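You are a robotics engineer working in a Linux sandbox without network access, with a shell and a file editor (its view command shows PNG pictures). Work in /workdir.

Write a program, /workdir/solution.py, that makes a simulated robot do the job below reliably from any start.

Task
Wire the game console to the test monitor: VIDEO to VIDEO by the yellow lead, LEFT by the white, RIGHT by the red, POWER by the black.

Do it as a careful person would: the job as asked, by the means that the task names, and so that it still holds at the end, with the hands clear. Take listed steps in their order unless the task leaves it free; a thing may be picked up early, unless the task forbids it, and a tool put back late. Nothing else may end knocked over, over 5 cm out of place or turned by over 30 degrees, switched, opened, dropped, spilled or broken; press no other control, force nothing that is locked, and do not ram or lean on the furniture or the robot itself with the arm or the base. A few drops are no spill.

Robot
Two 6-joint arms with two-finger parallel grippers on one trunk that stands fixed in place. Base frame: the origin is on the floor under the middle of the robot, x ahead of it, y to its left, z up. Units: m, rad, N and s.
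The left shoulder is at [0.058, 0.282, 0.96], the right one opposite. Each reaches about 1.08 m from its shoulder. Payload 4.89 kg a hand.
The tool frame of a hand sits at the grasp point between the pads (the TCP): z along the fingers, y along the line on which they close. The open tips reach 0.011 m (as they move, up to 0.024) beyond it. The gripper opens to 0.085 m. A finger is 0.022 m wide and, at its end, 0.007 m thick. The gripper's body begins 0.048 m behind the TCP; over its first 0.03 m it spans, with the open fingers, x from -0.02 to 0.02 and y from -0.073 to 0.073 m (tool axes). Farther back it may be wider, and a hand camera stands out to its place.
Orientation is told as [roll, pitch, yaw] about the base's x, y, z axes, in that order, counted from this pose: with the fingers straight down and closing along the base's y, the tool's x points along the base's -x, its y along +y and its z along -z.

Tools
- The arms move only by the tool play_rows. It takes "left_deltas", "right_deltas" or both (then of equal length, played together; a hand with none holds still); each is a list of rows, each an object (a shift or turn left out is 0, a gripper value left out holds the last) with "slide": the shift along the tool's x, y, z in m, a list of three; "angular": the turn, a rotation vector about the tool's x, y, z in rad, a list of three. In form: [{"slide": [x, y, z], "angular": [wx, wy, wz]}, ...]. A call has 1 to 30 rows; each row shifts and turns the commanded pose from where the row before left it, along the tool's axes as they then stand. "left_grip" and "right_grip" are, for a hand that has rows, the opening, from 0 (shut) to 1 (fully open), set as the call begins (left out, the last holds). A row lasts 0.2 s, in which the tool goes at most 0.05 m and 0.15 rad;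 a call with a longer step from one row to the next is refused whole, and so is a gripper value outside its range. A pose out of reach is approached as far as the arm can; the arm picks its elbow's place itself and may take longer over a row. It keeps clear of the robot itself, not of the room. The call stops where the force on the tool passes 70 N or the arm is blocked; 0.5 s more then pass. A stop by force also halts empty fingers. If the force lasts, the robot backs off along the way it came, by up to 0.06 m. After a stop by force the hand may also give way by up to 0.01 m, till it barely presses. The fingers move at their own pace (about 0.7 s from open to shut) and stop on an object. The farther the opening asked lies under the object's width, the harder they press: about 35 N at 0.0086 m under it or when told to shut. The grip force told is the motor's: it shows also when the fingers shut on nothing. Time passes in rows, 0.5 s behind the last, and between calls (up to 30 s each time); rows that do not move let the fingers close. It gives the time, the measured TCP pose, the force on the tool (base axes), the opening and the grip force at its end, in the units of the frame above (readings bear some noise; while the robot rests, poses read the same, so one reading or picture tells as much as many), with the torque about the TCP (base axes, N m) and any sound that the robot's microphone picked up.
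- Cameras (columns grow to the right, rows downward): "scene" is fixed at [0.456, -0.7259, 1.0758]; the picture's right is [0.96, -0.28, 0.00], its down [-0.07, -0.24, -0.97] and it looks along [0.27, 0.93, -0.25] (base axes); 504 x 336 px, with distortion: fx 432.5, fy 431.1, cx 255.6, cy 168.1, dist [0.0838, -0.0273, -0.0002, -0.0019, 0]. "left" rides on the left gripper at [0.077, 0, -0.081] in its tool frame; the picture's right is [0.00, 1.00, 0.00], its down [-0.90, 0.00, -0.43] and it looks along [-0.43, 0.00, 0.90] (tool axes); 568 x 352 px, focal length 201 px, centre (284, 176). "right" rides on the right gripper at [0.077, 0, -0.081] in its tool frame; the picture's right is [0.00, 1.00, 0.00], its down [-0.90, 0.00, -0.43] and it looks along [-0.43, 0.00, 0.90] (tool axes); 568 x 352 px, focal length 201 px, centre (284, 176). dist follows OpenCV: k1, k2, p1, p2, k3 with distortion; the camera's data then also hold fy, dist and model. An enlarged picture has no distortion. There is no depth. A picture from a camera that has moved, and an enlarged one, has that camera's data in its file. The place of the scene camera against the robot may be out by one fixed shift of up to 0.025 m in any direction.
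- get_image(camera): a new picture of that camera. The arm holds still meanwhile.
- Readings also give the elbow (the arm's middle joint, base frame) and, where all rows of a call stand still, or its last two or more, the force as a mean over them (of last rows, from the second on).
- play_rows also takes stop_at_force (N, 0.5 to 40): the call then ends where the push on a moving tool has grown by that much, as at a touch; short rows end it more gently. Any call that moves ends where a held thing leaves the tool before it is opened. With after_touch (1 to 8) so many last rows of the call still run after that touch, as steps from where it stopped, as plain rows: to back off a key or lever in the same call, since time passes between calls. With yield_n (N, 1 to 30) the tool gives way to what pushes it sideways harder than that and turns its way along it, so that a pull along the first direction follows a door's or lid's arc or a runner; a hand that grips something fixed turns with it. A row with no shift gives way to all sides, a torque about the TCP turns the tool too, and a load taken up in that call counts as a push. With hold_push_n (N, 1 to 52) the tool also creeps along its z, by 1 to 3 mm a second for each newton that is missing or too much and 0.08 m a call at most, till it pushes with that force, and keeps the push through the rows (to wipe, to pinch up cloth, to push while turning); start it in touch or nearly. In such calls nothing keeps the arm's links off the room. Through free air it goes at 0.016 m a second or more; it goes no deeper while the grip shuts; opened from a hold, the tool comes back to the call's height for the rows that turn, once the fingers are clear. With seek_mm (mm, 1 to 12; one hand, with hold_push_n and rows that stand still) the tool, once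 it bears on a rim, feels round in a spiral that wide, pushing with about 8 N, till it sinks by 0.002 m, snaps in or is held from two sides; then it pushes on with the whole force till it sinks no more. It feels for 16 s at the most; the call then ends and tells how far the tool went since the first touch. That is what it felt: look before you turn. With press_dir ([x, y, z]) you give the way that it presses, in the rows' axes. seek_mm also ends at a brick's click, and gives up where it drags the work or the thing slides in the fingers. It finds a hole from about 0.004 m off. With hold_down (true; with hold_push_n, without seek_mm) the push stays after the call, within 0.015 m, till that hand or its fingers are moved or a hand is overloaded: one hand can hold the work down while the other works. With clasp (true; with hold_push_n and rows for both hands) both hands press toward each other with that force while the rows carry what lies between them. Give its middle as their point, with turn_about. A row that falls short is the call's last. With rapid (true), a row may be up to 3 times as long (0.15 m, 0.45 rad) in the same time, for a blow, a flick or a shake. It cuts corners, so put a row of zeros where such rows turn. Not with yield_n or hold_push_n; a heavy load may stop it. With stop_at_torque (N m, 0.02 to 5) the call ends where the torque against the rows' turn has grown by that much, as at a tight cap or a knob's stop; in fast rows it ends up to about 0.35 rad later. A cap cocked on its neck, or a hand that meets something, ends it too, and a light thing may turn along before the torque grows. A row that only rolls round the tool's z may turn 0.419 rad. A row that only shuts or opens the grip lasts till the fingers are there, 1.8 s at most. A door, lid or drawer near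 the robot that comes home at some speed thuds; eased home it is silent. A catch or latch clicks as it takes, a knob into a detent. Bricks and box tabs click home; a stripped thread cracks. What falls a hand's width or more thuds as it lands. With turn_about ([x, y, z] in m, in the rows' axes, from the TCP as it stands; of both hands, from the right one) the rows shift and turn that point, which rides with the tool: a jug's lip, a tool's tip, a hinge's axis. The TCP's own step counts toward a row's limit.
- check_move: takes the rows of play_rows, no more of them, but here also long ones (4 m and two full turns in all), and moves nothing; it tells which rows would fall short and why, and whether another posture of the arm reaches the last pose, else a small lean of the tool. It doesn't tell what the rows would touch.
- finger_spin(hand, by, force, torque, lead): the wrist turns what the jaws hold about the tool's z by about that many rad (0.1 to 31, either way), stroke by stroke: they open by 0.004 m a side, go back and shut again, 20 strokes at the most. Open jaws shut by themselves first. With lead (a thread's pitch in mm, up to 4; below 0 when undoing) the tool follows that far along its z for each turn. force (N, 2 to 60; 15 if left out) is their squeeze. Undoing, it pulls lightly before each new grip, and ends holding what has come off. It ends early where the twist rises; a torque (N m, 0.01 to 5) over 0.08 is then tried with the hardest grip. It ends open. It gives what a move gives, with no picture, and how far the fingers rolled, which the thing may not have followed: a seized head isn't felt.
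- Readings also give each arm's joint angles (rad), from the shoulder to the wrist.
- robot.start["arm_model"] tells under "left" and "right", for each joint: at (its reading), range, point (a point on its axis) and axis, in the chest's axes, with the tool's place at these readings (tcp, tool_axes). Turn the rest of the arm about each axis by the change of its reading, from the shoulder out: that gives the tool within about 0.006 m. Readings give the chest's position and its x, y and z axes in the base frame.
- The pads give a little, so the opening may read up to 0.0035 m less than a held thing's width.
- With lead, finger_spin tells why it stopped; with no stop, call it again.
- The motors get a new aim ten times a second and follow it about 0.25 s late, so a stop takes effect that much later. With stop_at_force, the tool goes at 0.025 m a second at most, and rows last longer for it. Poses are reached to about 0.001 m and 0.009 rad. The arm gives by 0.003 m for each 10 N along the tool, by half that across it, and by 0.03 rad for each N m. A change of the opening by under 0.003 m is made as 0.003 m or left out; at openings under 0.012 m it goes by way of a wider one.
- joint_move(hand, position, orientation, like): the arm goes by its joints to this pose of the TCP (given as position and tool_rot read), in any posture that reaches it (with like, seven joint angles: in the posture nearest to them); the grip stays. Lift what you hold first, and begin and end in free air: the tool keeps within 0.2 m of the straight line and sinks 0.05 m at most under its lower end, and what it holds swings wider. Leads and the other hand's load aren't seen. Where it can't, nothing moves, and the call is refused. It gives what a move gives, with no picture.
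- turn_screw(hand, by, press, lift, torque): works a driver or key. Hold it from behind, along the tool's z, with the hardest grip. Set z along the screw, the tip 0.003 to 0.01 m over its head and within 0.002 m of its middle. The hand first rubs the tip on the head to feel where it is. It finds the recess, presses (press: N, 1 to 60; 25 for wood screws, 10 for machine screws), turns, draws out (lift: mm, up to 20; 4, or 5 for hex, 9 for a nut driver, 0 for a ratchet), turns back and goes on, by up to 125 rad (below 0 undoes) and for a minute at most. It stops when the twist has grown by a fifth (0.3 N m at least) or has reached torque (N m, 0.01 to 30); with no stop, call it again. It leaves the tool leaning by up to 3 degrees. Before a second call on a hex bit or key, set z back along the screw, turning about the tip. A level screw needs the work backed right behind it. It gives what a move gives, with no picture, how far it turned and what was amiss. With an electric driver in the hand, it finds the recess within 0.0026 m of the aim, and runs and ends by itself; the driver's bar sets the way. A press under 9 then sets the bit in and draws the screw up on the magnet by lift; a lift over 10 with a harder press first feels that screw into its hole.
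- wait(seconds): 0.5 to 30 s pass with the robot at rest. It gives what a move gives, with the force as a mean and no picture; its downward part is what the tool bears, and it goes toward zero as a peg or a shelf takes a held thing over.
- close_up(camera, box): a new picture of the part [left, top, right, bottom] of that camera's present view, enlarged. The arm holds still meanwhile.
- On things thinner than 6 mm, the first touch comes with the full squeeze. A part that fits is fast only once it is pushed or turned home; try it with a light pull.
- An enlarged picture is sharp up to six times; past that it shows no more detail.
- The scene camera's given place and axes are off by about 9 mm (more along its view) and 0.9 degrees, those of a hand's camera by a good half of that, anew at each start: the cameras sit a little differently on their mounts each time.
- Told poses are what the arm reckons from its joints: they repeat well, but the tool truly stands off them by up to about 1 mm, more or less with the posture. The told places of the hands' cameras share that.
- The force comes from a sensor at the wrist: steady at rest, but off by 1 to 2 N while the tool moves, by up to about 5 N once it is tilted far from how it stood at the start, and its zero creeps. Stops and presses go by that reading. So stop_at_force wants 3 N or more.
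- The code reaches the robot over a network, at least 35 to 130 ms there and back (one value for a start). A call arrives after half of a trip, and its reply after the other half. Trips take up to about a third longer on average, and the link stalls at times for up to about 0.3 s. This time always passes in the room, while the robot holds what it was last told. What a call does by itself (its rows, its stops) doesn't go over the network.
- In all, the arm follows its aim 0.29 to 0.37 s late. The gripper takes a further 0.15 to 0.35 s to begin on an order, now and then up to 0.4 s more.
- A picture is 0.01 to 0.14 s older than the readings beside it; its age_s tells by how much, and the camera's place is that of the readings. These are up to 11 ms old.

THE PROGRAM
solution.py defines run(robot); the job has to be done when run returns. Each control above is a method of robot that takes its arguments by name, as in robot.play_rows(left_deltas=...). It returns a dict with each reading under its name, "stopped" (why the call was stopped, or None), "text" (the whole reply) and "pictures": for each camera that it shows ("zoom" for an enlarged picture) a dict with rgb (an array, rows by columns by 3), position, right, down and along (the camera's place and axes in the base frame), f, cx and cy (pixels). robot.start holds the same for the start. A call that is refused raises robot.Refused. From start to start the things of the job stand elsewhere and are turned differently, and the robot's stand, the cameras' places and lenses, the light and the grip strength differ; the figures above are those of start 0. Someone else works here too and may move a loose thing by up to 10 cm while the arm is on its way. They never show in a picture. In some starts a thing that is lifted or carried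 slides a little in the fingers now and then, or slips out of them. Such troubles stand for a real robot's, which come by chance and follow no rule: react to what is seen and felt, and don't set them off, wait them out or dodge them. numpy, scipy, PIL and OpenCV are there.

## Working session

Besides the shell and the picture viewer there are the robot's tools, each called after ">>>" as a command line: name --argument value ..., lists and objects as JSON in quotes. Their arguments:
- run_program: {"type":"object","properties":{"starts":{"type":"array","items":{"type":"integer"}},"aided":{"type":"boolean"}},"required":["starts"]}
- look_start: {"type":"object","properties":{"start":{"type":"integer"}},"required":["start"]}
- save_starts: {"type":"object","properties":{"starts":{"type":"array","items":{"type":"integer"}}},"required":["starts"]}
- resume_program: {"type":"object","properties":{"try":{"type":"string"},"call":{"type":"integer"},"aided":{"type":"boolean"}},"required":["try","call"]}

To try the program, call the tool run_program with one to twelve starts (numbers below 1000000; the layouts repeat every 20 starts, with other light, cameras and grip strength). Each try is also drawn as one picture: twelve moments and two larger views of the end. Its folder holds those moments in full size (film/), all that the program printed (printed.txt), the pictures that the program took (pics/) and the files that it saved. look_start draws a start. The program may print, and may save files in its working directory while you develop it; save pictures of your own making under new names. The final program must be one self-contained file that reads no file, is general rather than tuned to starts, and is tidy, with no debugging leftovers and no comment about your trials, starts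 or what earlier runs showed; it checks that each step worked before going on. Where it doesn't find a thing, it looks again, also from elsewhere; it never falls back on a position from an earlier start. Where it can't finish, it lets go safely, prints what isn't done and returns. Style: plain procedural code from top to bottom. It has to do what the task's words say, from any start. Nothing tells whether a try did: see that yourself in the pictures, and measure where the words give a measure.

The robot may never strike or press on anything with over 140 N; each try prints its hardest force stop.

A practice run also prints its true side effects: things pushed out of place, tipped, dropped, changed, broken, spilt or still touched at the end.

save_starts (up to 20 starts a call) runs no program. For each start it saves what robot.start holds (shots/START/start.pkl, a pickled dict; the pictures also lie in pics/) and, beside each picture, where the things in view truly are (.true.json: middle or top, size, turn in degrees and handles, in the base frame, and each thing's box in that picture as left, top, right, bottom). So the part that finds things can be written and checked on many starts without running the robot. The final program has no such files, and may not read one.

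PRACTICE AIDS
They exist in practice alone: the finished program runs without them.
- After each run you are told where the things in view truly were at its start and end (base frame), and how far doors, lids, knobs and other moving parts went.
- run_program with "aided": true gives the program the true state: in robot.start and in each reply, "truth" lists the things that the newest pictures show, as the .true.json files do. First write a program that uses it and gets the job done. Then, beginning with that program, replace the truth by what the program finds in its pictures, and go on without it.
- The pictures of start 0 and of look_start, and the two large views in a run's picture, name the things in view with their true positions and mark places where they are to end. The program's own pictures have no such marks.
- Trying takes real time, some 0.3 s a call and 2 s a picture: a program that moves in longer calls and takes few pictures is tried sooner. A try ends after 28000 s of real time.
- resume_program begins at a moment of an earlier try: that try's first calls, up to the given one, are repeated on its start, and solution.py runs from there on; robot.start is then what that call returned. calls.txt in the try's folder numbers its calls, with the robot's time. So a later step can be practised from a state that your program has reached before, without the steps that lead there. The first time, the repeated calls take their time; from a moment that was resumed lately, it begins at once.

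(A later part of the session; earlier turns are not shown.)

View /workdir/tmp/m.png

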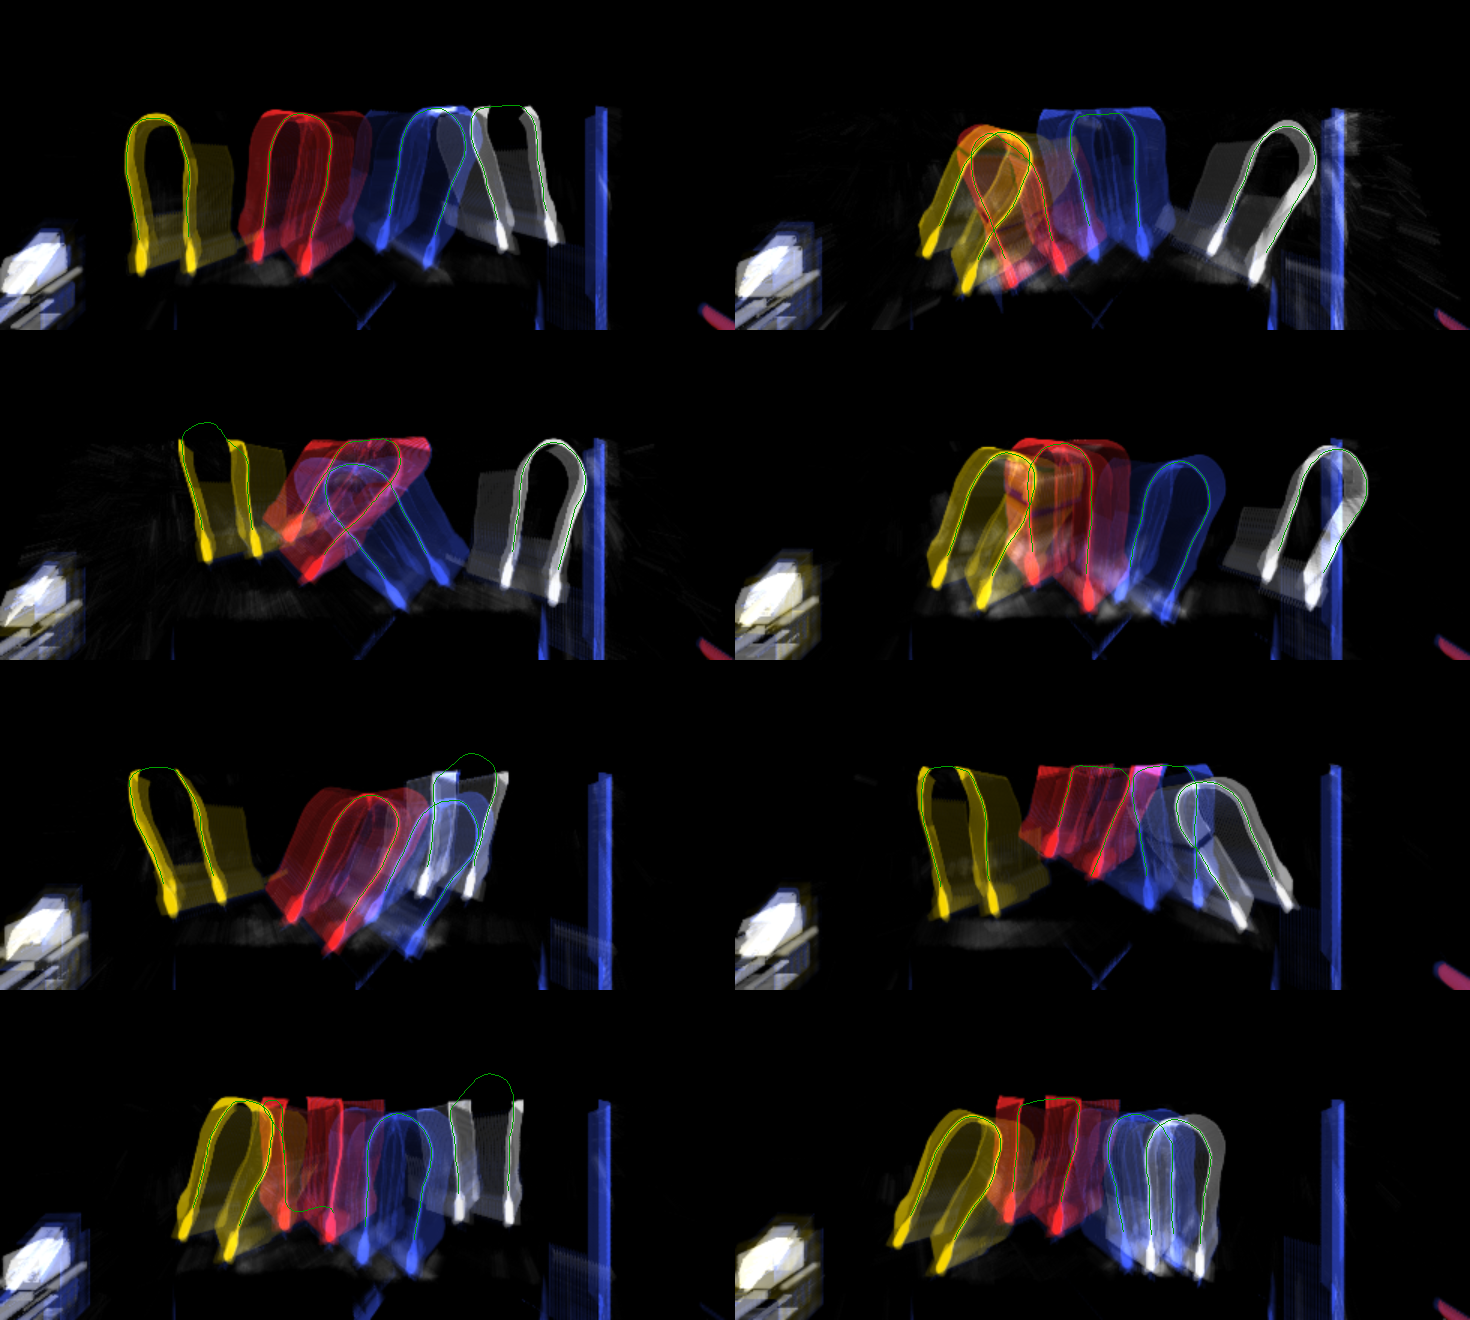

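```bash
cd /workdir && ls && ls dev tmp runs && cat dev/a_motion.py
```

```text
dev
pics
runs
shots
solution.py
start0
tmp
dev:
a_motion.py
b_devices.py
base.py
c_leads.py
e1.py
e2.py
e3.py
e4.py
e5.py
z_dev.py

runs:
002_start0
003_start0
004_start0
005_start0
005_start6
006_start0
006_start6
007_start11
007_start13
007_start16
007_start17
007_start18
007_start3
007_start6
007_start7

tmp:
a.png
cal1.py
logm.py
m.png
mont.py
reach.py
sheet.py
sheet_left_0.png
sheet_left_1.png
sheet_right_0.png
sheet_right_1.png
sheet_scene_0.png
sheet_scene_1.png
t1.py
topzk.png
topzy.png
vl.py
"""Wire the game console to the test monitor with the four leads."""
import cv2
import numpy as np
from scipy import ndimage
from scipy.optimize import least_squares
from scipy.spatial.transform import Rotation

HANDS = ("left", "right")
SIDE = {"left": 1.0, "right": -1.0}
OTHER = {"left": "right", "right": "left"}
UP = np.array([0.0, 0.0, 1.0])

# The gripper. "Tip" is the point between the ends of the nearly shut fingers.
TIP = 0.0235
FULL_OPENING = 0.085
LEAN = 0.45
IMAGE_SIZE = np.array([568.0, 352.0])

# The devices: ring colours and their places along the panel, to the left as one faces it.
SOCKETS = {
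    "console": {"black": 0.066, "yellow": 0.022, "white": -0.022, "red": -0.066},
    "monitor": {"black": 0.088, "white": 0.044, "yellow": 0.0, "red": -0.044, "green": -0.088},
}
DEVICE_SIZE = {"console": (0.13, 0.21, 0.064), "monitor": (0.13, 0.23, 0.215)}
SOCKET_HEIGHT = 0.034
RING_RADIUS = 0.009

# What the program knows at present; filled from readings and pictures only.
readings = {}
world = {}
random = np.random.default_rng(0)


# ---------------------------------------------------------------- geometry

def unit(v):
    return v / np.maximum(np.linalg.norm(v, axis=-1, keepdims=True), 1e-9)


def heading(yaw):
    return np.array([np.cos(yaw), np.sin(yaw), 0.0])


def wrap(angle):
    return (angle + np.pi) % (2 * np.pi) - np.pi


def tool_axes(yaw=0.0, lean=LEAN, roll=0.0):
    """Tool axes with the fingers leaning forward along the heading `yaw`."""
    return Rotation.from_euler("xyz", [roll, -lean, yaw]).as_matrix() @ np.diag([-1.0, 1.0, -1.0])


# ---------------------------------------------------------------- moving

def note(reply):
    readings.update({k: v for k, v in reply.items() if k.startswith(HANDS)})
    if "heard:" in reply["text"]:
        world["sounds"] += " " + " ".join(s for s in reply["text"].splitlines() if "heard:" in s)
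    return reply


def tip_pose(hand):
    roll, pitch, yaw = readings[hand + "_tool_rot"]
    axes = tool_axes(yaw, -pitch, roll)
    return np.array(readings[hand + "_position"]) + TIP * axes[:, 2], axes


def force(hand):
    return np.array(readings[hand + "_contact_force"])


def rows_through(hand, poses, step):
    """Rows that take the tip from where it is through `poses`, in straight lines."""
    rows = []
    tip, axes = tip_pose(hand)
    for goal, goal_axes in poses:
        turn = Rotation.from_matrix(axes.T @ goal_axes).as_rotvec()
        count = max(1, int(np.ceil(max(np.linalg.norm(goal - tip) / step, np.linalg.norm(turn) / 0.14))))
        shift = (goal - tip) / count
        for _ in range(count):
            turned = axes @ Rotation.from_rotvec(turn / count).as_matrix()
            slide = axes.T @ (shift - TIP * (turned[:, 2] - axes[:, 2]))
            rows.append({"slide": slide.tolist(), "angular": (turn / count).tolist()})
            tip, axes = tip + shift, turned
    return rows


def play(robot, rows, openings=None, **options):
    """Play rows for one or both hands; return why the robot stopped early, or None."""
    length = max(len(r) for r in rows.values())
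    for first in range(0, length, 30):
        arguments = dict(options)
        for hand, own in rows.items():
            arguments[hand + "_deltas"] = (own + [{}] * (length - len(own)))[first:first + 30]
            if openings and hand in openings:
                arguments[hand + "_grip"] = min(1.0, openings[hand] / FULL_OPENING)
        stopped = note(robot.play_rows(**arguments))["stopped"]
        if stopped:
            return stopped
    return None


def move(robot, hand, poses, opening=None, step=0.045, settle=0, **options):
    rows = rows_through(hand, poses, step) + [{}] * settle
    return play(robot, {hand: rows}, None if opening is None else {hand: opening}, **options)


def move_both(robot, poses, openings=None, settle=0):
    rows = {hand: rows_through(hand, own, 0.045) + [{}] * settle for hand, own in poses.items()}
    return play(robot, rows, openings)


def set_opening(robot, hand, opening):
    play(robot, {hand: [{}] * 3}, {hand: opening})


def can_reach(hand, tip, axes):
    """Whether the arm takes this pose with some bend left in its elbow."""
    model = world["arms"][hand]
    low, high = np.array(model["range"]).T
    low[3] = max(low[3], 0.22)
    goal = tip - TIP * axes[:, 2] - world["chest"]
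    angles = np.array(model["at"])
    for _ in range(40):
        turn, shift, lines = np.eye(3), np.zeros(3), []
        changes = Rotation.from_rotvec(np.array(model["axis"]) * (angles - model["at"])[:, None]).as_matrix()
        for axis, point, change in zip(np.array(model["axis"]), np.array(model["point"]), changes):
            lines.append((turn @ axis, turn @ point + shift))
            shift, turn = shift + turn @ (point - change @ point), turn @ change
        tcp = turn @ model["tcp"] + shift
        twist = Rotation.from_matrix(axes @ np.array(model["tool_axes"]) @ turn.T).as_rotvec()
        error = np.concatenate([goal - tcp, twist])
        if np.abs(error).max() < 1e-3:
            return True
        directions, points = np.array(lines).transpose(1, 0, 2)
        jacobian = np.hstack([np.cross(directions, tcp - points), directions]).T
        change = jacobian.T @ np.linalg.solve(jacobian @ jacobian.T + 1e-3 * np.eye(6), error)
        angles = np.clip(angles + change * min(1.0, 0.4 / np.abs(change).max()), low, high)
    return False


# ---------------------------------------------------------------- cameras

def mounted(view, mount):
    """The view with its camera's told place corrected by the mount's shift and turn."""
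    told = view["told_axes"]
    return dict(view, position=view["told_position"] + told @ mount[:3],
                axes=told @ Rotation.from_rotvec(mount[3:]).as_matrix())


def take_view(robot, hand, centre=None, zoom=1.0):
    """A picture of the hand's camera, enlarged about the pixel `centre` if `zoom` is over 1."""
    if zoom > 1:
        half = IMAGE_SIZE / zoom / 2
        centre = np.clip(centre, half, IMAGE_SIZE - half)
        reply = robot.close_up(camera=hand, box=np.concatenate([centre - half, centre + half]).tolist())
        picture = note(reply)["pictures"]["zoom"]
    else:
        picture = note(robot.get_image(camera=hand))["pictures"][hand]
    view = {"hand": hand, "rgb": np.asarray(picture["rgb"], np.float32), "f": picture["f"],
            "centre": np.array([picture["cx"], picture["cy"]]) - 0.5,
            "told_position": np.array(picture["position"]),
            "told_axes": np.stack([picture[k] for k in ("right", "down", "along")], 1),
            "tool": tip_pose(hand), "opening": readings[hand + "_opening"]}
    return mounted(view, world["mounts"][hand])


def look_at(robot, hand, point, zoom):
    """An enlarged picture with `point` in its middle."""
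    tip, axes = tip_pose(hand)
    camera = world["cameras"][hand]
    place = mounted({"told_position": tip + axes @ camera["position"], "told_axes": axes @ camera["axes"],
                     "f": camera["f"], "centre": IMAGE_SIZE / 2}, world["mounts"][hand])
    return take_view(robot, hand, project(place, point), zoom)


def project(view, points):
    local = (points - view["position"]) @ view["axes"]
    return view["centre"] + view["f"] * local[..., :2] / np.maximum(local[..., 2:], 1e-3)


def ray(view, pixel):
    return view["axes"] @ np.append((pixel - view["centre"]) / view["f"], 1.0)


def on_level(view, pixel, z):
    direction = ray(view, pixel)
    return view["position"] + direction * (z - view["position"][2]) / direction[2]


def sample(view, image, points, outside=0.0):
    """Values of `image`, which belongs to the view, where these points of the room show."""
    pixels = project(view, points).astype(np.float32)
    flat = pixels.reshape(-1, pixels.shape[-2], 2)
    values = cv2.remap(image, flat[..., 0], flat[..., 1], cv2.INTER_LINEAR,
                       borderMode=cv2.BORDER_CONSTANT, borderValue=(outside,) * 4)
    return values.reshape(pixels.shape[:-1] + image.shape[2:])


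def begin(robot):
    """Start from the first readings alone."""
    readings.clear()
    world.clear()
    world.update(sounds="", arms=robot.start["arm_model"], chest=np.array(robot.start["chest position"]),
                 mounts={hand: np.zeros(6) for hand in HANDS}, cameras={}, devices={})
    note(robot.start)
    for hand in HANDS:
        picture = robot.start["pictures"][hand]
        tip, axes = tip_pose(hand)
        world["cameras"][hand] = {
            "f": picture["f"], "position": axes.T @ (np.array(picture["position"]) - tip),
            "axes": axes.T @ np.stack([picture[k] for k in ("right", "down", "along")], 1)}
```

```bash
cd /workdir && cat dev/b_devices.py dev/c_leads.py dev/z_dev.py
```

```text
# ---------------------------------------------------------------- the devices

def socket_point(device, colour, place=None):
    """Middle of a socket. A device's place is x, y, z of its socket row's middle, and its heading."""
    place = world["devices"][device] if place is None else place
    return place[:3] + SOCKETS[device][colour] * heading(place[3] + np.pi / 2)


def panel_points(centre, yaw, across, upward):
    return centre + across[..., None] * heading(yaw + np.pi / 2) + upward[..., None] * UP


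def ring_colour(rgb):
    r, g, b = rgb + 4.0
    if r > 1.7 * g and r > 1.7 * b:
        return "red"
    if min(r, g) > 1.6 * b:
        return "yellow"
    return "green" if g > 1.3 * r else "plain"


def measure_ring(view, centre, yaw, reach=0.003):
    """The pixel at the middle of the free ring near `centre`, or None if it doesn't show whole."""
    angles = np.linspace(0, 2 * np.pi, 32, endpoint=False)
    spokes = np.stack([np.cos(angles), np.sin(angles)], 1)
    brightness = view["rgb"].max(2)
    for span in (reach, 0.002, 0.002):
        radii = RING_RADIUS + np.arange(-span, span + 1e-6, 0.0001)
        profiles = sample(view, brightness, panel_points(centre, yaw, spokes[:, :1] * radii, spokes[:, 1:] * radii))
        drop = -ndimage.gaussian_filter1d(profiles, 4, axis=1, order=1, mode="nearest")
        edge = radii[drop.argmax(1)]
        good = (drop.max(1) > 0.4 * np.percentile(drop.max(1), 75)) & (profiles.min(1) > 0)
        design = np.column_stack([spokes, np.ones(32)])
        for limit in (0.002, 0.001, 0.0006):
            if good.sum() < 12:
                return None
            circle = np.linalg.lstsq(design[good], edge[good], rcond=None)[0]
            good &= np.abs(design @ circle - edge) < limit
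        centre = panel_points(centre, yaw, circle[0], circle[1])
    contrast = np.median(profiles[:, :6]) / (np.median(profiles[:, -6:]) + 4.0)
    if good.sum() < 26 or contrast < 1.4 or abs(circle[2] - RING_RADIUS) > 0.0012:
        return None
    return project(view, centre)


def coloured_blobs(view):
    """Middles of the red and the yellow patches of a picture."""
    r, g, b = cv2.split(cv2.GaussianBlur(view["rgb"], (0, 0), 0.8) + 6.0)
    blobs = {}
    for colour, mask in (("red", (r > 1.6 * g) & (r > 1.6 * b)), ("yellow", (g > 1.5 * b) & (r > g) & (r < 1.6 * g))):
        _, _, stats, middles = cv2.connectedComponentsWithStats(mask.astype(np.uint8))
        blobs[colour] = [m for m, s in zip(middles[1:], stats[1:]) if s[4] > 20 and s[2] < 2.5 * s[3] and s[3] < 2 * s[2]]
    return blobs


def search_device(view, device):
    """The device's place, from a red and a yellow patch with the other rings where they belong."""
    layout, blobs, best = SOCKETS[device], coloured_blobs(view), (0, None)
    for red in blobs["red"]:
        for yellow in blobs["yellow"]:
            rays = np.array([ray(view, red), ray(view, yellow)])
            if rays[:, 2].max() > -0.1:
                continue
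            rays /= -rays[:, 2:]
            drop = (layout["yellow"] - layout["red"]) / max(np.linalg.norm(rays[1] - rays[0]), 1e-6)
            points = view["position"] + drop * rays
            along = unit(points[1] - points[0])
            place = np.append(points[0] - layout["red"] * along, np.arctan2(-along[0], along[1]))
            if abs(place[3]) > 0.8 or not 0.05 < drop < 0.6:
                continue
            rings = {c: measure_ring(view, socket_point(device, c, place), place[3]) for c in layout}
            shades = {c: sample(view, view["rgb"], socket_point(device, c, place) + 0.006 * np.array([along, -along]))
                      .mean(0) for c in ("white", "black")}
            count = sum(pixel is not None for pixel in rings.values())
            white = ring_colour(shades["white"]) == "plain" and shades["white"].min() > 1.3 * shades["black"].min()
            if white and all(rings[c] is not None for c in ("red", "white", "yellow")) and count > best[0]:
                best = (count, place)
    return best[1]


def see_rings(view, reach=0.003):
    """(device, colour, pixel) of every free ring that shows whole."""
    found = [(device, colour, measure_ring(view, socket_point(device, colour), place[3], reach))
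             for device, place in world["devices"].items() for colour in SOCKETS[device]]
    return [ring for ring in found if ring[2] is not None]


def find_devices(robot):
    """Look from further and further places until both socket rows are found."""
    for x, y, z in ((0.45, 0.14, 0.98), (0.55, 0.14, 0.99), (0.40, 0.28, 0.95), (0.35, 0.14, 0.90)):
        move_both(robot, {h: [(np.array([x, SIDE[h] * y, z]), tool_axes(0, 0.7))] for h in HANDS},
                  {h: FULL_OPENING for h in HANDS})
        for column in (284, 170, 398):
            for hand, devices in (("left", ("console", "monitor")), ("right", ("monitor", "console"))):
                view = take_view(robot, hand, np.array([column, 140.0]), 2.2)
                for device in devices:
                    place = None if device in world["devices"] else search_device(view, device)
                    if place is not None:
                        world["devices"][device] = place
            if len(world["devices"]) == 2:
                return True
    return False


def adjust(views):
    """Fit the cameras' mounts and the devices' places to all rings in these (view, rings) pairs."""
    def unpack(x):
        mounts = dict(zip(HANDS, x[:12].reshape(2, 6)))
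        return mounts, {device: np.insert(p, 2, x[18]) for device, p in zip(SOCKETS, x[12:18].reshape(2, 3))}

    def misfit(x):
        mounts, places = unpack(x)
        errors = [x[:12] / np.tile([0.01, 0.01, 0.01, 0.02, 0.02, 0.02], 2), (x[12:] - first[12:]) / 0.2]
        for view, rings in views:
            view = mounted(view, mounts[view["hand"]])
            errors += [(project(view, socket_point(d, c, places[d])) - pixel) * 300 / view["f"] for d, c, pixel in rings]
        return np.concatenate(errors)

    first = np.concatenate([world["mounts"][h] for h in HANDS] + [world["devices"][d][[0, 1, 3]] for d in SOCKETS]
                           + [[np.mean([p[2] for p in world["devices"].values()])]])
    fit = least_squares(misfit, first, loss="soft_l1", x_scale=0.01)
    world["mounts"], world["devices"] = unpack(fit.x)
    world["table"] = fit.x[18] - SOCKET_HEIGHT


def calibrate(robot):
    """Find how each hand's camera sits on its mount, by viewing the rings from six poses."""
    views = []
    nearest = dict(zip(HANDS, sorted(SOCKETS, key=lambda d: -world["devices"][d][1])))
    for back, aside, above, yaw, lean in ((0.15, 0.02, 0.09, 0.0, 0.5), (0.15, 0.06, 0.08, -0.6, 0.5),
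                                          (0.15, 0.07, 0.08, 0.45, 0.5), (0.15, 0.02, 0.11, 0.0, 0.05),
                                          (0.15, 0.02, 0.10, 0.0, 0.85), (0.08, 0.0, 0.03, 0.0, LEAN)):
        poses = {}
        for hand in HANDS:
            place = world["devices"][nearest[hand]]
            poses[hand] = [(place[:3] + [-back, SIDE[hand] * aside, above], tool_axes(SIDE[hand] * yaw, lean))]
        move_both(robot, poses, settle=2)
        for hand in HANDS:
            device = nearest[hand]
            view = look_at(robot, hand, world["devices"][device][:3], 2.0)
            place = search_device(view, device)
            known = world["devices"][device]
            if place is not None and np.linalg.norm(place[:3] - known[:3]) < 0.04:
                rings = [(device, c, measure_ring(view, socket_point(device, c, place), place[3])) for c in SOCKETS[device]]
                views.append((view, [ring for ring in rings if ring[2] is not None]))
            else:
                views.append((view, see_rings(view, 0.005)))
        adjust(views)
    adjust([(view, see_rings(mounted(view, world["mounts"][view["hand"]]))) for view, _ in views])
    return all(sum(len(rings) > 1 for view, rings in views if view["hand"] == hand) >= 4 for hand in HANDS)


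# ---------------------------------------------------------------- the leads in pictures

COLOURS = ("yellow", "red", "black", "white")
PLUG_RADIUS = 0.006
NOSE = 0.014
TAIL = -0.022
PIN = {"yellow": (0.015, 0.0016), "red": (0.015, 0.0016), "white": (0.015, 0.0016), "black": (0.010, 0.00275)}
CORD_LENGTH = 0.35
CORD_RADIUS = 0.002
CELL = 0.002
LEVELS = np.arange(0.002, 0.053, 0.003)


def box_corners(x, y, z):
    return np.array([[a, b, c] for a in x for b in y for c in z])


def gripper_boxes(opening):
    """Corners of boxes that hold the gripper, in tool axes from the tip."""
    end = -0.0125 * (opening / FULL_OPENING) ** 2.5
    inner = opening / 2
    boxes = [box_corners((-0.02, 0.02), (-0.04, 0.04), (-0.13, -0.075)),
             box_corners((-0.056, 0.04), (-0.04, 0.04), (-0.2, -0.108)),
             box_corners((0.04, 0.1), (-0.025, 0.025), (-0.145, -0.108))]
    for side in (-1, 1):
        finger = box_corners((-0.011, 0.011), (side * inner, side * (inner + 0.0135)), (end - 0.04, end))
        knuckle = box_corners((-0.016, 0.016), (side * inner, side * (inner + 0.028)), (end - 0.037,))
        joint = box_corners((-0.02, 0.02), (0.0, side * (0.064 + 0.1 * opening)), (-0.085, -0.1))
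        boxes += [finger, np.vstack([knuckle, joint])]
    return boxes


def device_box(device):
    depth, width, height = DEVICE_SIZE[device]
    place = world["devices"][device]
    corners = box_corners((0, depth), (-width / 2, width / 2), (-SOCKET_HEIGHT, height - SOCKET_HEIGHT))
    return place[:3] + Rotation.from_euler("z", place[3]).apply(corners)


def hidden_pixels(view, margin):
    """Where the picture shows the camera's own fingers or a device."""
    mask = np.zeros(view["rgb"].shape[:2], np.uint8)
    tip, axes = view["tool"]
    boxes = gripper_boxes(view["opening"])
    solids = [tip + box @ axes.T for box in boxes[:1] + boxes[3:]] + [device_box(d) for d in world["devices"]]
    for corners in solids:
        outline = cv2.convexHull(np.clip(project(view, corners), -3e4, 3e4).astype(np.int32))
        cv2.fillConvexPoly(mask, outline, 1)
    size = 2 * int(margin * view["f"]) + 1
    return cv2.dilate(mask, np.ones((size, size), np.uint8)) > 0


def add_colour_maps(view, margin=0.008):
    """Give the view, for each pixel, how much it looks like each lead (0 to 1) and whether it is of use."""
    rgb = cv2.GaussianBlur(view["rgb"], (0, 0), 0.7) + 5.0
    view["seen"] = (~hidden_pixels(view, margin)).astype(np.float32)
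    shrink = min(1.0, 110.0 / view["f"])
    small = cv2.resize(view["rgb"], None, fx=shrink, fy=shrink, interpolation=cv2.INTER_AREA).astype(np.uint8)
    hidden = cv2.resize(view["seen"], small.shape[1::-1], interpolation=cv2.INTER_AREA) < 0.9
    if not hidden.all():
        small[hidden] = np.median(small[~hidden], axis=0)
    ground = cv2.resize(cv2.medianBlur(small, 21), rgb.shape[1::-1]).astype(np.float32) + 5.0
    r, g, b = cv2.split(rgb)
    top = rgb.max(2)
    yellow = (np.minimum(r, g) - b) / top
    red = (r - np.maximum(g, b)) / top - 0.6 * np.maximum(yellow, 0)
    black = 1 - top / ground.max(2)
    white = np.log(rgb.min(2) / ground.min(2))
    scores = [(yellow - 0.22) / 0.22, (red - 0.2) / 0.25, (black - 0.35) / 0.25, (white - 0.03) / 0.12]
    maps = np.clip(np.dstack(scores), 0, 1)
    maps[..., 2] *= 1 - np.clip(2 * maps[..., :2].max(2), 0, 1)
    view["maps"] = (maps * view["seen"][..., None]).astype(np.float32)
    return view


def bench_middle():
    """The point of the bench at the foot of the panels, midway between the devices."""
    middle = np.mean([place[:3] for place in world["devices"].values()], axis=0)
    return np.array([middle[0], middle[1], world["table"]])


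def build_chart(views):
    """A chart from above: for each lead, how well the views agree on it in each cell, and at what height."""
    origin = bench_middle() + [-0.42, -0.48, 0.0]
    shape = (220, 490)
    agreement = np.zeros((len(LEVELS), *shape, 4), np.float32)
    for level, height in enumerate(LEVELS):
        weight = np.zeros(shape, np.float32)
        for view in views:
            lens = np.array([[view["f"], 0, view["centre"][0]], [0, view["f"], view["centre"][1]], [0, 0, 1]])
            plane = np.column_stack([[0, CELL, 0], [CELL, 0, 0], origin + height * UP - view["position"]])
            warp = dict(M=lens @ view["axes"].T @ plane, dsize=shape[::-1], flags=cv2.INTER_LINEAR | cv2.WARP_INVERSE_MAP)
            agreement[level] += cv2.warpPerspective(view["maps"], **warp)
            weight += cv2.warpPerspective(view["seen"], **warp)
        agreement[level] /= np.maximum(weight + 0.15, 2.0)[..., None]
    agreement = ndimage.gaussian_filter(agreement, (0.6, 0.4, 0.4, 0))
    best = agreement.max(0)
    near_best = np.maximum(agreement - 0.85 * best, 0) + 1e-6
    heights = np.tensordot(LEVELS, near_best, 1) / near_best.sum(0)
    return {"origin": origin, "strength": best, "height": heights.astype(np.float32)}


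def chart_values(chart, layer, colour, points):
    cells = (points[..., :2] - chart["origin"][:2]) / CELL
    return ndimage.map_coordinates(chart[layer][..., COLOURS.index(colour)], np.moveaxis(cells, -1, 0), order=1)


def plug_guesses(chart, colour, count):
    """Poses (x, y, z, yaw, pitch) where the chart shows something shaped like a plug's body with a cord behind it."""
    index = COLOURS.index(colour)
    own = chart["strength"][..., index]
    others = np.delete(chart["strength"], index, 2).max(2)
    evidence = np.clip(np.clip((own - 0.35) / 0.4, 0, 1) + 0.4 * np.clip((others - 0.6) / 0.3, 0, 1), 0, 1)
    x, y = np.mgrid[-18:19, -18:19] * CELL
    yaws = np.linspace(-np.pi, np.pi, 32, endpoint=False)
    scores = []
    for yaw in yaws:
        along, across = x * np.cos(yaw) + y * np.sin(yaw), np.abs(y * np.cos(yaw) - x * np.sin(yaw))
        parts = [(1.0, (np.abs(along) < 0.012) & (across > 0.002) & (across < 0.0055)),
                 (0.3, (along < -0.015) & (along > -0.03) & (across < 0.0021)),
                 (-0.4, (along > 0.018) & (along < 0.034) & (across < 0.005)),
                 (-0.4, (along > -0.012) & (along < 0.02) & (across > 0.009) & (across < 0.013)),
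                 (-0.2, (along < -0.02) & (along > -0.03) & (across > 0.0045) & (across < 0.009))]
        kernel = sum(weight * part / part.sum() for weight, part in parts)
        scores.append(cv2.filter2D(evidence, -1, kernel.astype(np.float32)))
    scores = np.array(scores)
    best = scores.max(0)
    guesses = []
    for _ in range(count):
        cell = np.unravel_index(best.argmax(), best.shape)
        if best[cell] < 0.45:
            break
        point = chart["origin"] + np.append(cell, 0) * CELL
        point[2] += max(PLUG_RADIUS, chart["height"][cell][index])
        guesses.append(np.append(point, [yaws[scores[(slice(None), *cell)].argmax()], 0.0]))
        cv2.circle(best, (int(cell[1]), int(cell[0])), 6, 0.0, -1)
    return guesses


def plug_axis(pose):
    yaw, pitch = pose[..., 3], pose[..., 4]
    return np.stack([np.cos(yaw) * np.cos(pitch), np.sin(yaw) * np.cos(pitch), np.sin(pitch)], -1)


def plug_outline(view, poses):
    """Points on the outlines that plugs at these poses show to the view, with the way out of the outline."""
    centre, axis = poses[:, None, :3], plug_axis(poses)[:, None]
    sight = unit(centre - view["position"])
    side = unit(np.cross(axis, sight))
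    forward = np.cross(sight, side)
    far = np.cross(side, axis)
    far = far * np.sign(np.sum(far * forward, -1, keepdims=True))
    flank = np.array([(-0.009, 0.0062), (-0.005, 0.0062), (0.0, 0.0062), (0.005, 0.0062), (0.009, 0.0062),
                      (0.013, 0.0062), (-0.0175, 0.0036), (-0.02, 0.003), (-0.025, 0.002)])
    arc = np.array([-1.0, -0.6, -0.2, 0.2, 0.6, 1.0])[:, None]
    shoulder = np.array([-1.15, 1.15])[:, None]
    points = [centre + flank[:, :1] * axis + sign * flank[:, 1:] * side for sign in (-1, 1)]
    outward = [np.broadcast_to(sign * side, points[0].shape) for sign in (-1, 1)]
    points += [centre + NOSE * axis + 0.0062 * (np.sin(arc) * side + np.cos(arc) * far),
               centre - 0.0125 * axis + 0.0054 * (np.sin(shoulder) * side - np.cos(shoulder) * far)]
    outward += [unit(0.7 * np.sin(arc) * side + np.cos(arc) * forward), unit(np.sign(shoulder) * side - 0.7 * forward)]
    return np.concatenate(points, 1), np.concatenate(outward, 1)


def plug_scores(views, colour, poses, gap):
    """How well the colour ends just on the outline of a plug at each pose: 1 for a perfect match."""
    total, weight = np.zeros(len(poses)), np.zeros(len(poses))
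    for view in views:
        own = np.ascontiguousarray(view["maps"][..., COLOURS.index(colour)])
        points, outward = plug_outline(view, poses)
        seen = sample(view, view["seen"], points)
        step = sum(sample(view, own, points - k * gap * outward) - sample(view, own, points + k * gap * outward)
                   for k in (0.7, 1.5)) / 2
        total += (step * seen).sum(1)
        weight += seen.sum(1)
    return total / np.maximum(weight, 0.7 * points.shape[1] * min(2, len(views)))


def best_fit(score, start, spread, rounds=9, count=120):
    """Maximise score(candidates, coarseness) by sampling ever closer round the best candidates."""
    mean, shape = np.array(start, float), np.diag(np.square(spread))
    for k in range(rounds):
        candidates = random.multivariate_normal(mean, shape, count, method="eigh")
        candidates[0] = mean
        best = candidates[np.argsort(-score(candidates, 1 - k / (rounds - 1)))[:count // 8]]
        shape = 0.35 * shape + 0.65 * (best - mean).T @ (best - mean) / len(best)
        mean = best.mean(0)
    return mean, score(mean[None], 0.3)[0]


def fit_plug(views, colour, guess, spread):
    """The best pose near the guess for a plug on or over the bench, and its score."""
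    def score(poses, coarse):
        sunk = world["table"] + PLUG_RADIUS - 0.001 - poses[:, 2] + NOSE * np.abs(np.sin(poses[:, 4]))
        return plug_scores(views, colour, poses, 0.0008 + 0.0014 * coarse) - 50 * np.maximum(sunk, 0)

    near = [v for v in views if sample(v, v["seen"], guess[None, None, :3])[0, 0] > 0.5]
    return best_fit(score, guess, spread) if near and (views := near) else (guess, 0.0)


def trace_cord(chart, colour, start, end):
    """Points along the cord from the plug at pose `start` to the one at `end` (None if unknown), and their mean strength."""
    step, width = 0.005, 400
    count = int(round(CORD_LENGTH / step))
    places = (start[:3] + TAIL * plug_axis(start))[None, :2]
    yaws, costs, history = np.array([start[3] + np.pi]), np.zeros(1), []
    goal = None if end is None else (end[:3] + TAIL * plug_axis(end))[:2]
    turns = np.array([-0.6, -0.36, -0.2, -0.08, 0.0, 0.08, 0.2, 0.36, 0.6])
    finish = (np.inf, 0, 0)
    for k in range(count + 4):
        parents = np.repeat(np.arange(len(yaws)), len(turns))
        turn = np.tile(turns, len(yaws))
        yaws = yaws[parents] + turn
        places = places[parents] + step * np.column_stack([np.cos(yaws), np.sin(yaws)])
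        strength = chart_values(chart, "strength", colour, places)
        costs = costs[parents] + (1 - np.minimum(strength / 0.85, 1)) + 3 * turn ** 2
        miss = np.zeros(len(costs)) if goal is None else np.linalg.norm(places - goal, axis=1)
        order = np.argsort(costs + 150 * np.maximum(miss - (count + 3 - k) * step, 0))
        keys = np.round(np.column_stack([places[order] / 0.003, wrap(yaws[order]) / 0.25])) @ [1e6, 1e3, 1]
        kept = order[np.sort(np.unique(keys, return_index=True)[1])[:width]]
        places, yaws, costs = places[kept], yaws[kept], costs[kept]
        history.append((places, parents[kept]))
        if k >= count - (1 if goal is None else 10):
            closing = costs + 400 * miss[kept] + (0 if goal is None else 2 * wrap(yaws - end[3]) ** 2)
            finish = min(finish, (closing.min(), k, int(closing.argmin())))
    path, index = [], finish[2]
    for places, parents in history[finish[1]::-1]:
        path.append(places[index])
        index = parents[index]
    path = np.array(path[::-1])
    heights = ndimage.median_filter(chart_values(chart, "height", colour, path), 7, mode="nearest")
    strength = chart_values(chart, "strength", colour, path)
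    return np.column_stack([path, world["table"] + heights]), strength.mean()


def loose_plugs(views, chart, colour, wanted, taken):
    """Up to `wanted` plugs of this colour apart from those at the poses `taken`."""
    fits = []
    for guess in plug_guesses(chart, colour, wanted + len(taken) + 2) if wanted else []:
        if all(np.linalg.norm(guess[:3] - pose[:3]) > 0.02 for pose in taken):
            fits.append(fit_plug(views, colour, guess, [0.002, 0.002, 0.003, 0.15, 0.12]))
    plugs = []
    for pose, score in sorted(fits, key=lambda fit: -fit[1]):
        if score > 0.3 and len(plugs) < wanted and all(np.linalg.norm(pose[:3] - p[:3]) > 0.011 for p in plugs + taken):
            plugs.append(pose)
    return plugs




# ---- development wrapper
import pickle as _pickle, time as _time, copy as _copy
_views = []
_take = take_view
def take_view(robot, hand, centre=None, zoom=1.0):
    v = _take(robot, hand, centre, zoom)
    import inspect
    tag = "/".join(f.function for f in inspect.stack()[1:4] if f.function not in ("look_at", "run", "_run0"))
    v["id"] = len(_views)
    _views.append(0)
    with open("views.pkl", "ab") as fh:
        _pickle.dump((tag, dict(v, rgb=cv2.imencode(".png", v["rgb"].astype(np.uint8))[1]), _copy.deepcopy({k: x for k, x in world.items() if k != "maps"})), fh)
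    return v
_run0 = run
class _Proxy:
    def __init__(self, robot):
        self._r = robot; self.start = robot.start; self.Refused = robot.Refused; self.n = 0; self.fh = open("calls.log", "w")
    def __getattr__(self, name):
        f = getattr(self._r, name)
        def call(**kw):
            r = f(**kw); self.n += 1
            import inspect
            who = "<".join(x.function for x in inspect.stack()[1:6] if x.function not in ("play", "move", "run", "_run0", "take_view", "<module>"))
            line = f"{self.n} t={r.get('time_s')} v={len(_views)} {name} {who} " + str({k: (len(v) if 'deltas' in k else np.round(v, 3).tolist()) for k, v in kw.items() if k not in ('box', 'camera')})
            if name == "play_rows":
                for h in HANDS:
                    if h + "_deltas" in kw:
                        ro = r[h + "_tool_rot"]; ax = tool_axes(ro[2], -ro[1], ro[0])
                        line += f" | {h} {np.round(np.array(r[h + '_position']) + TIP * ax[:, 2], 4).tolist()} {ro} F{r[h + '_contact_force']} o{r[h + '_opening']}"
                line += " " + " ".join(l[:90] for l in r["text"].split("\n") if not l.startswith(("left", "right", "time_s", "chest")))
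            if "truth" in r:
                with open("truth.pkl", "ab") as fh: _pickle.dump((len(_views), r["truth"]), fh)
            self.fh.write(line + "\n"); self.fh.flush()
            return r
        return call
def run(robot):
    t = _time.time()
    np.set_printoptions(precision=4, suppress=True, linewidth=200)
    _run0(_Proxy(robot))
    print("real", round(_time.time() - t), "cpu", round(_time.process_time()))
```

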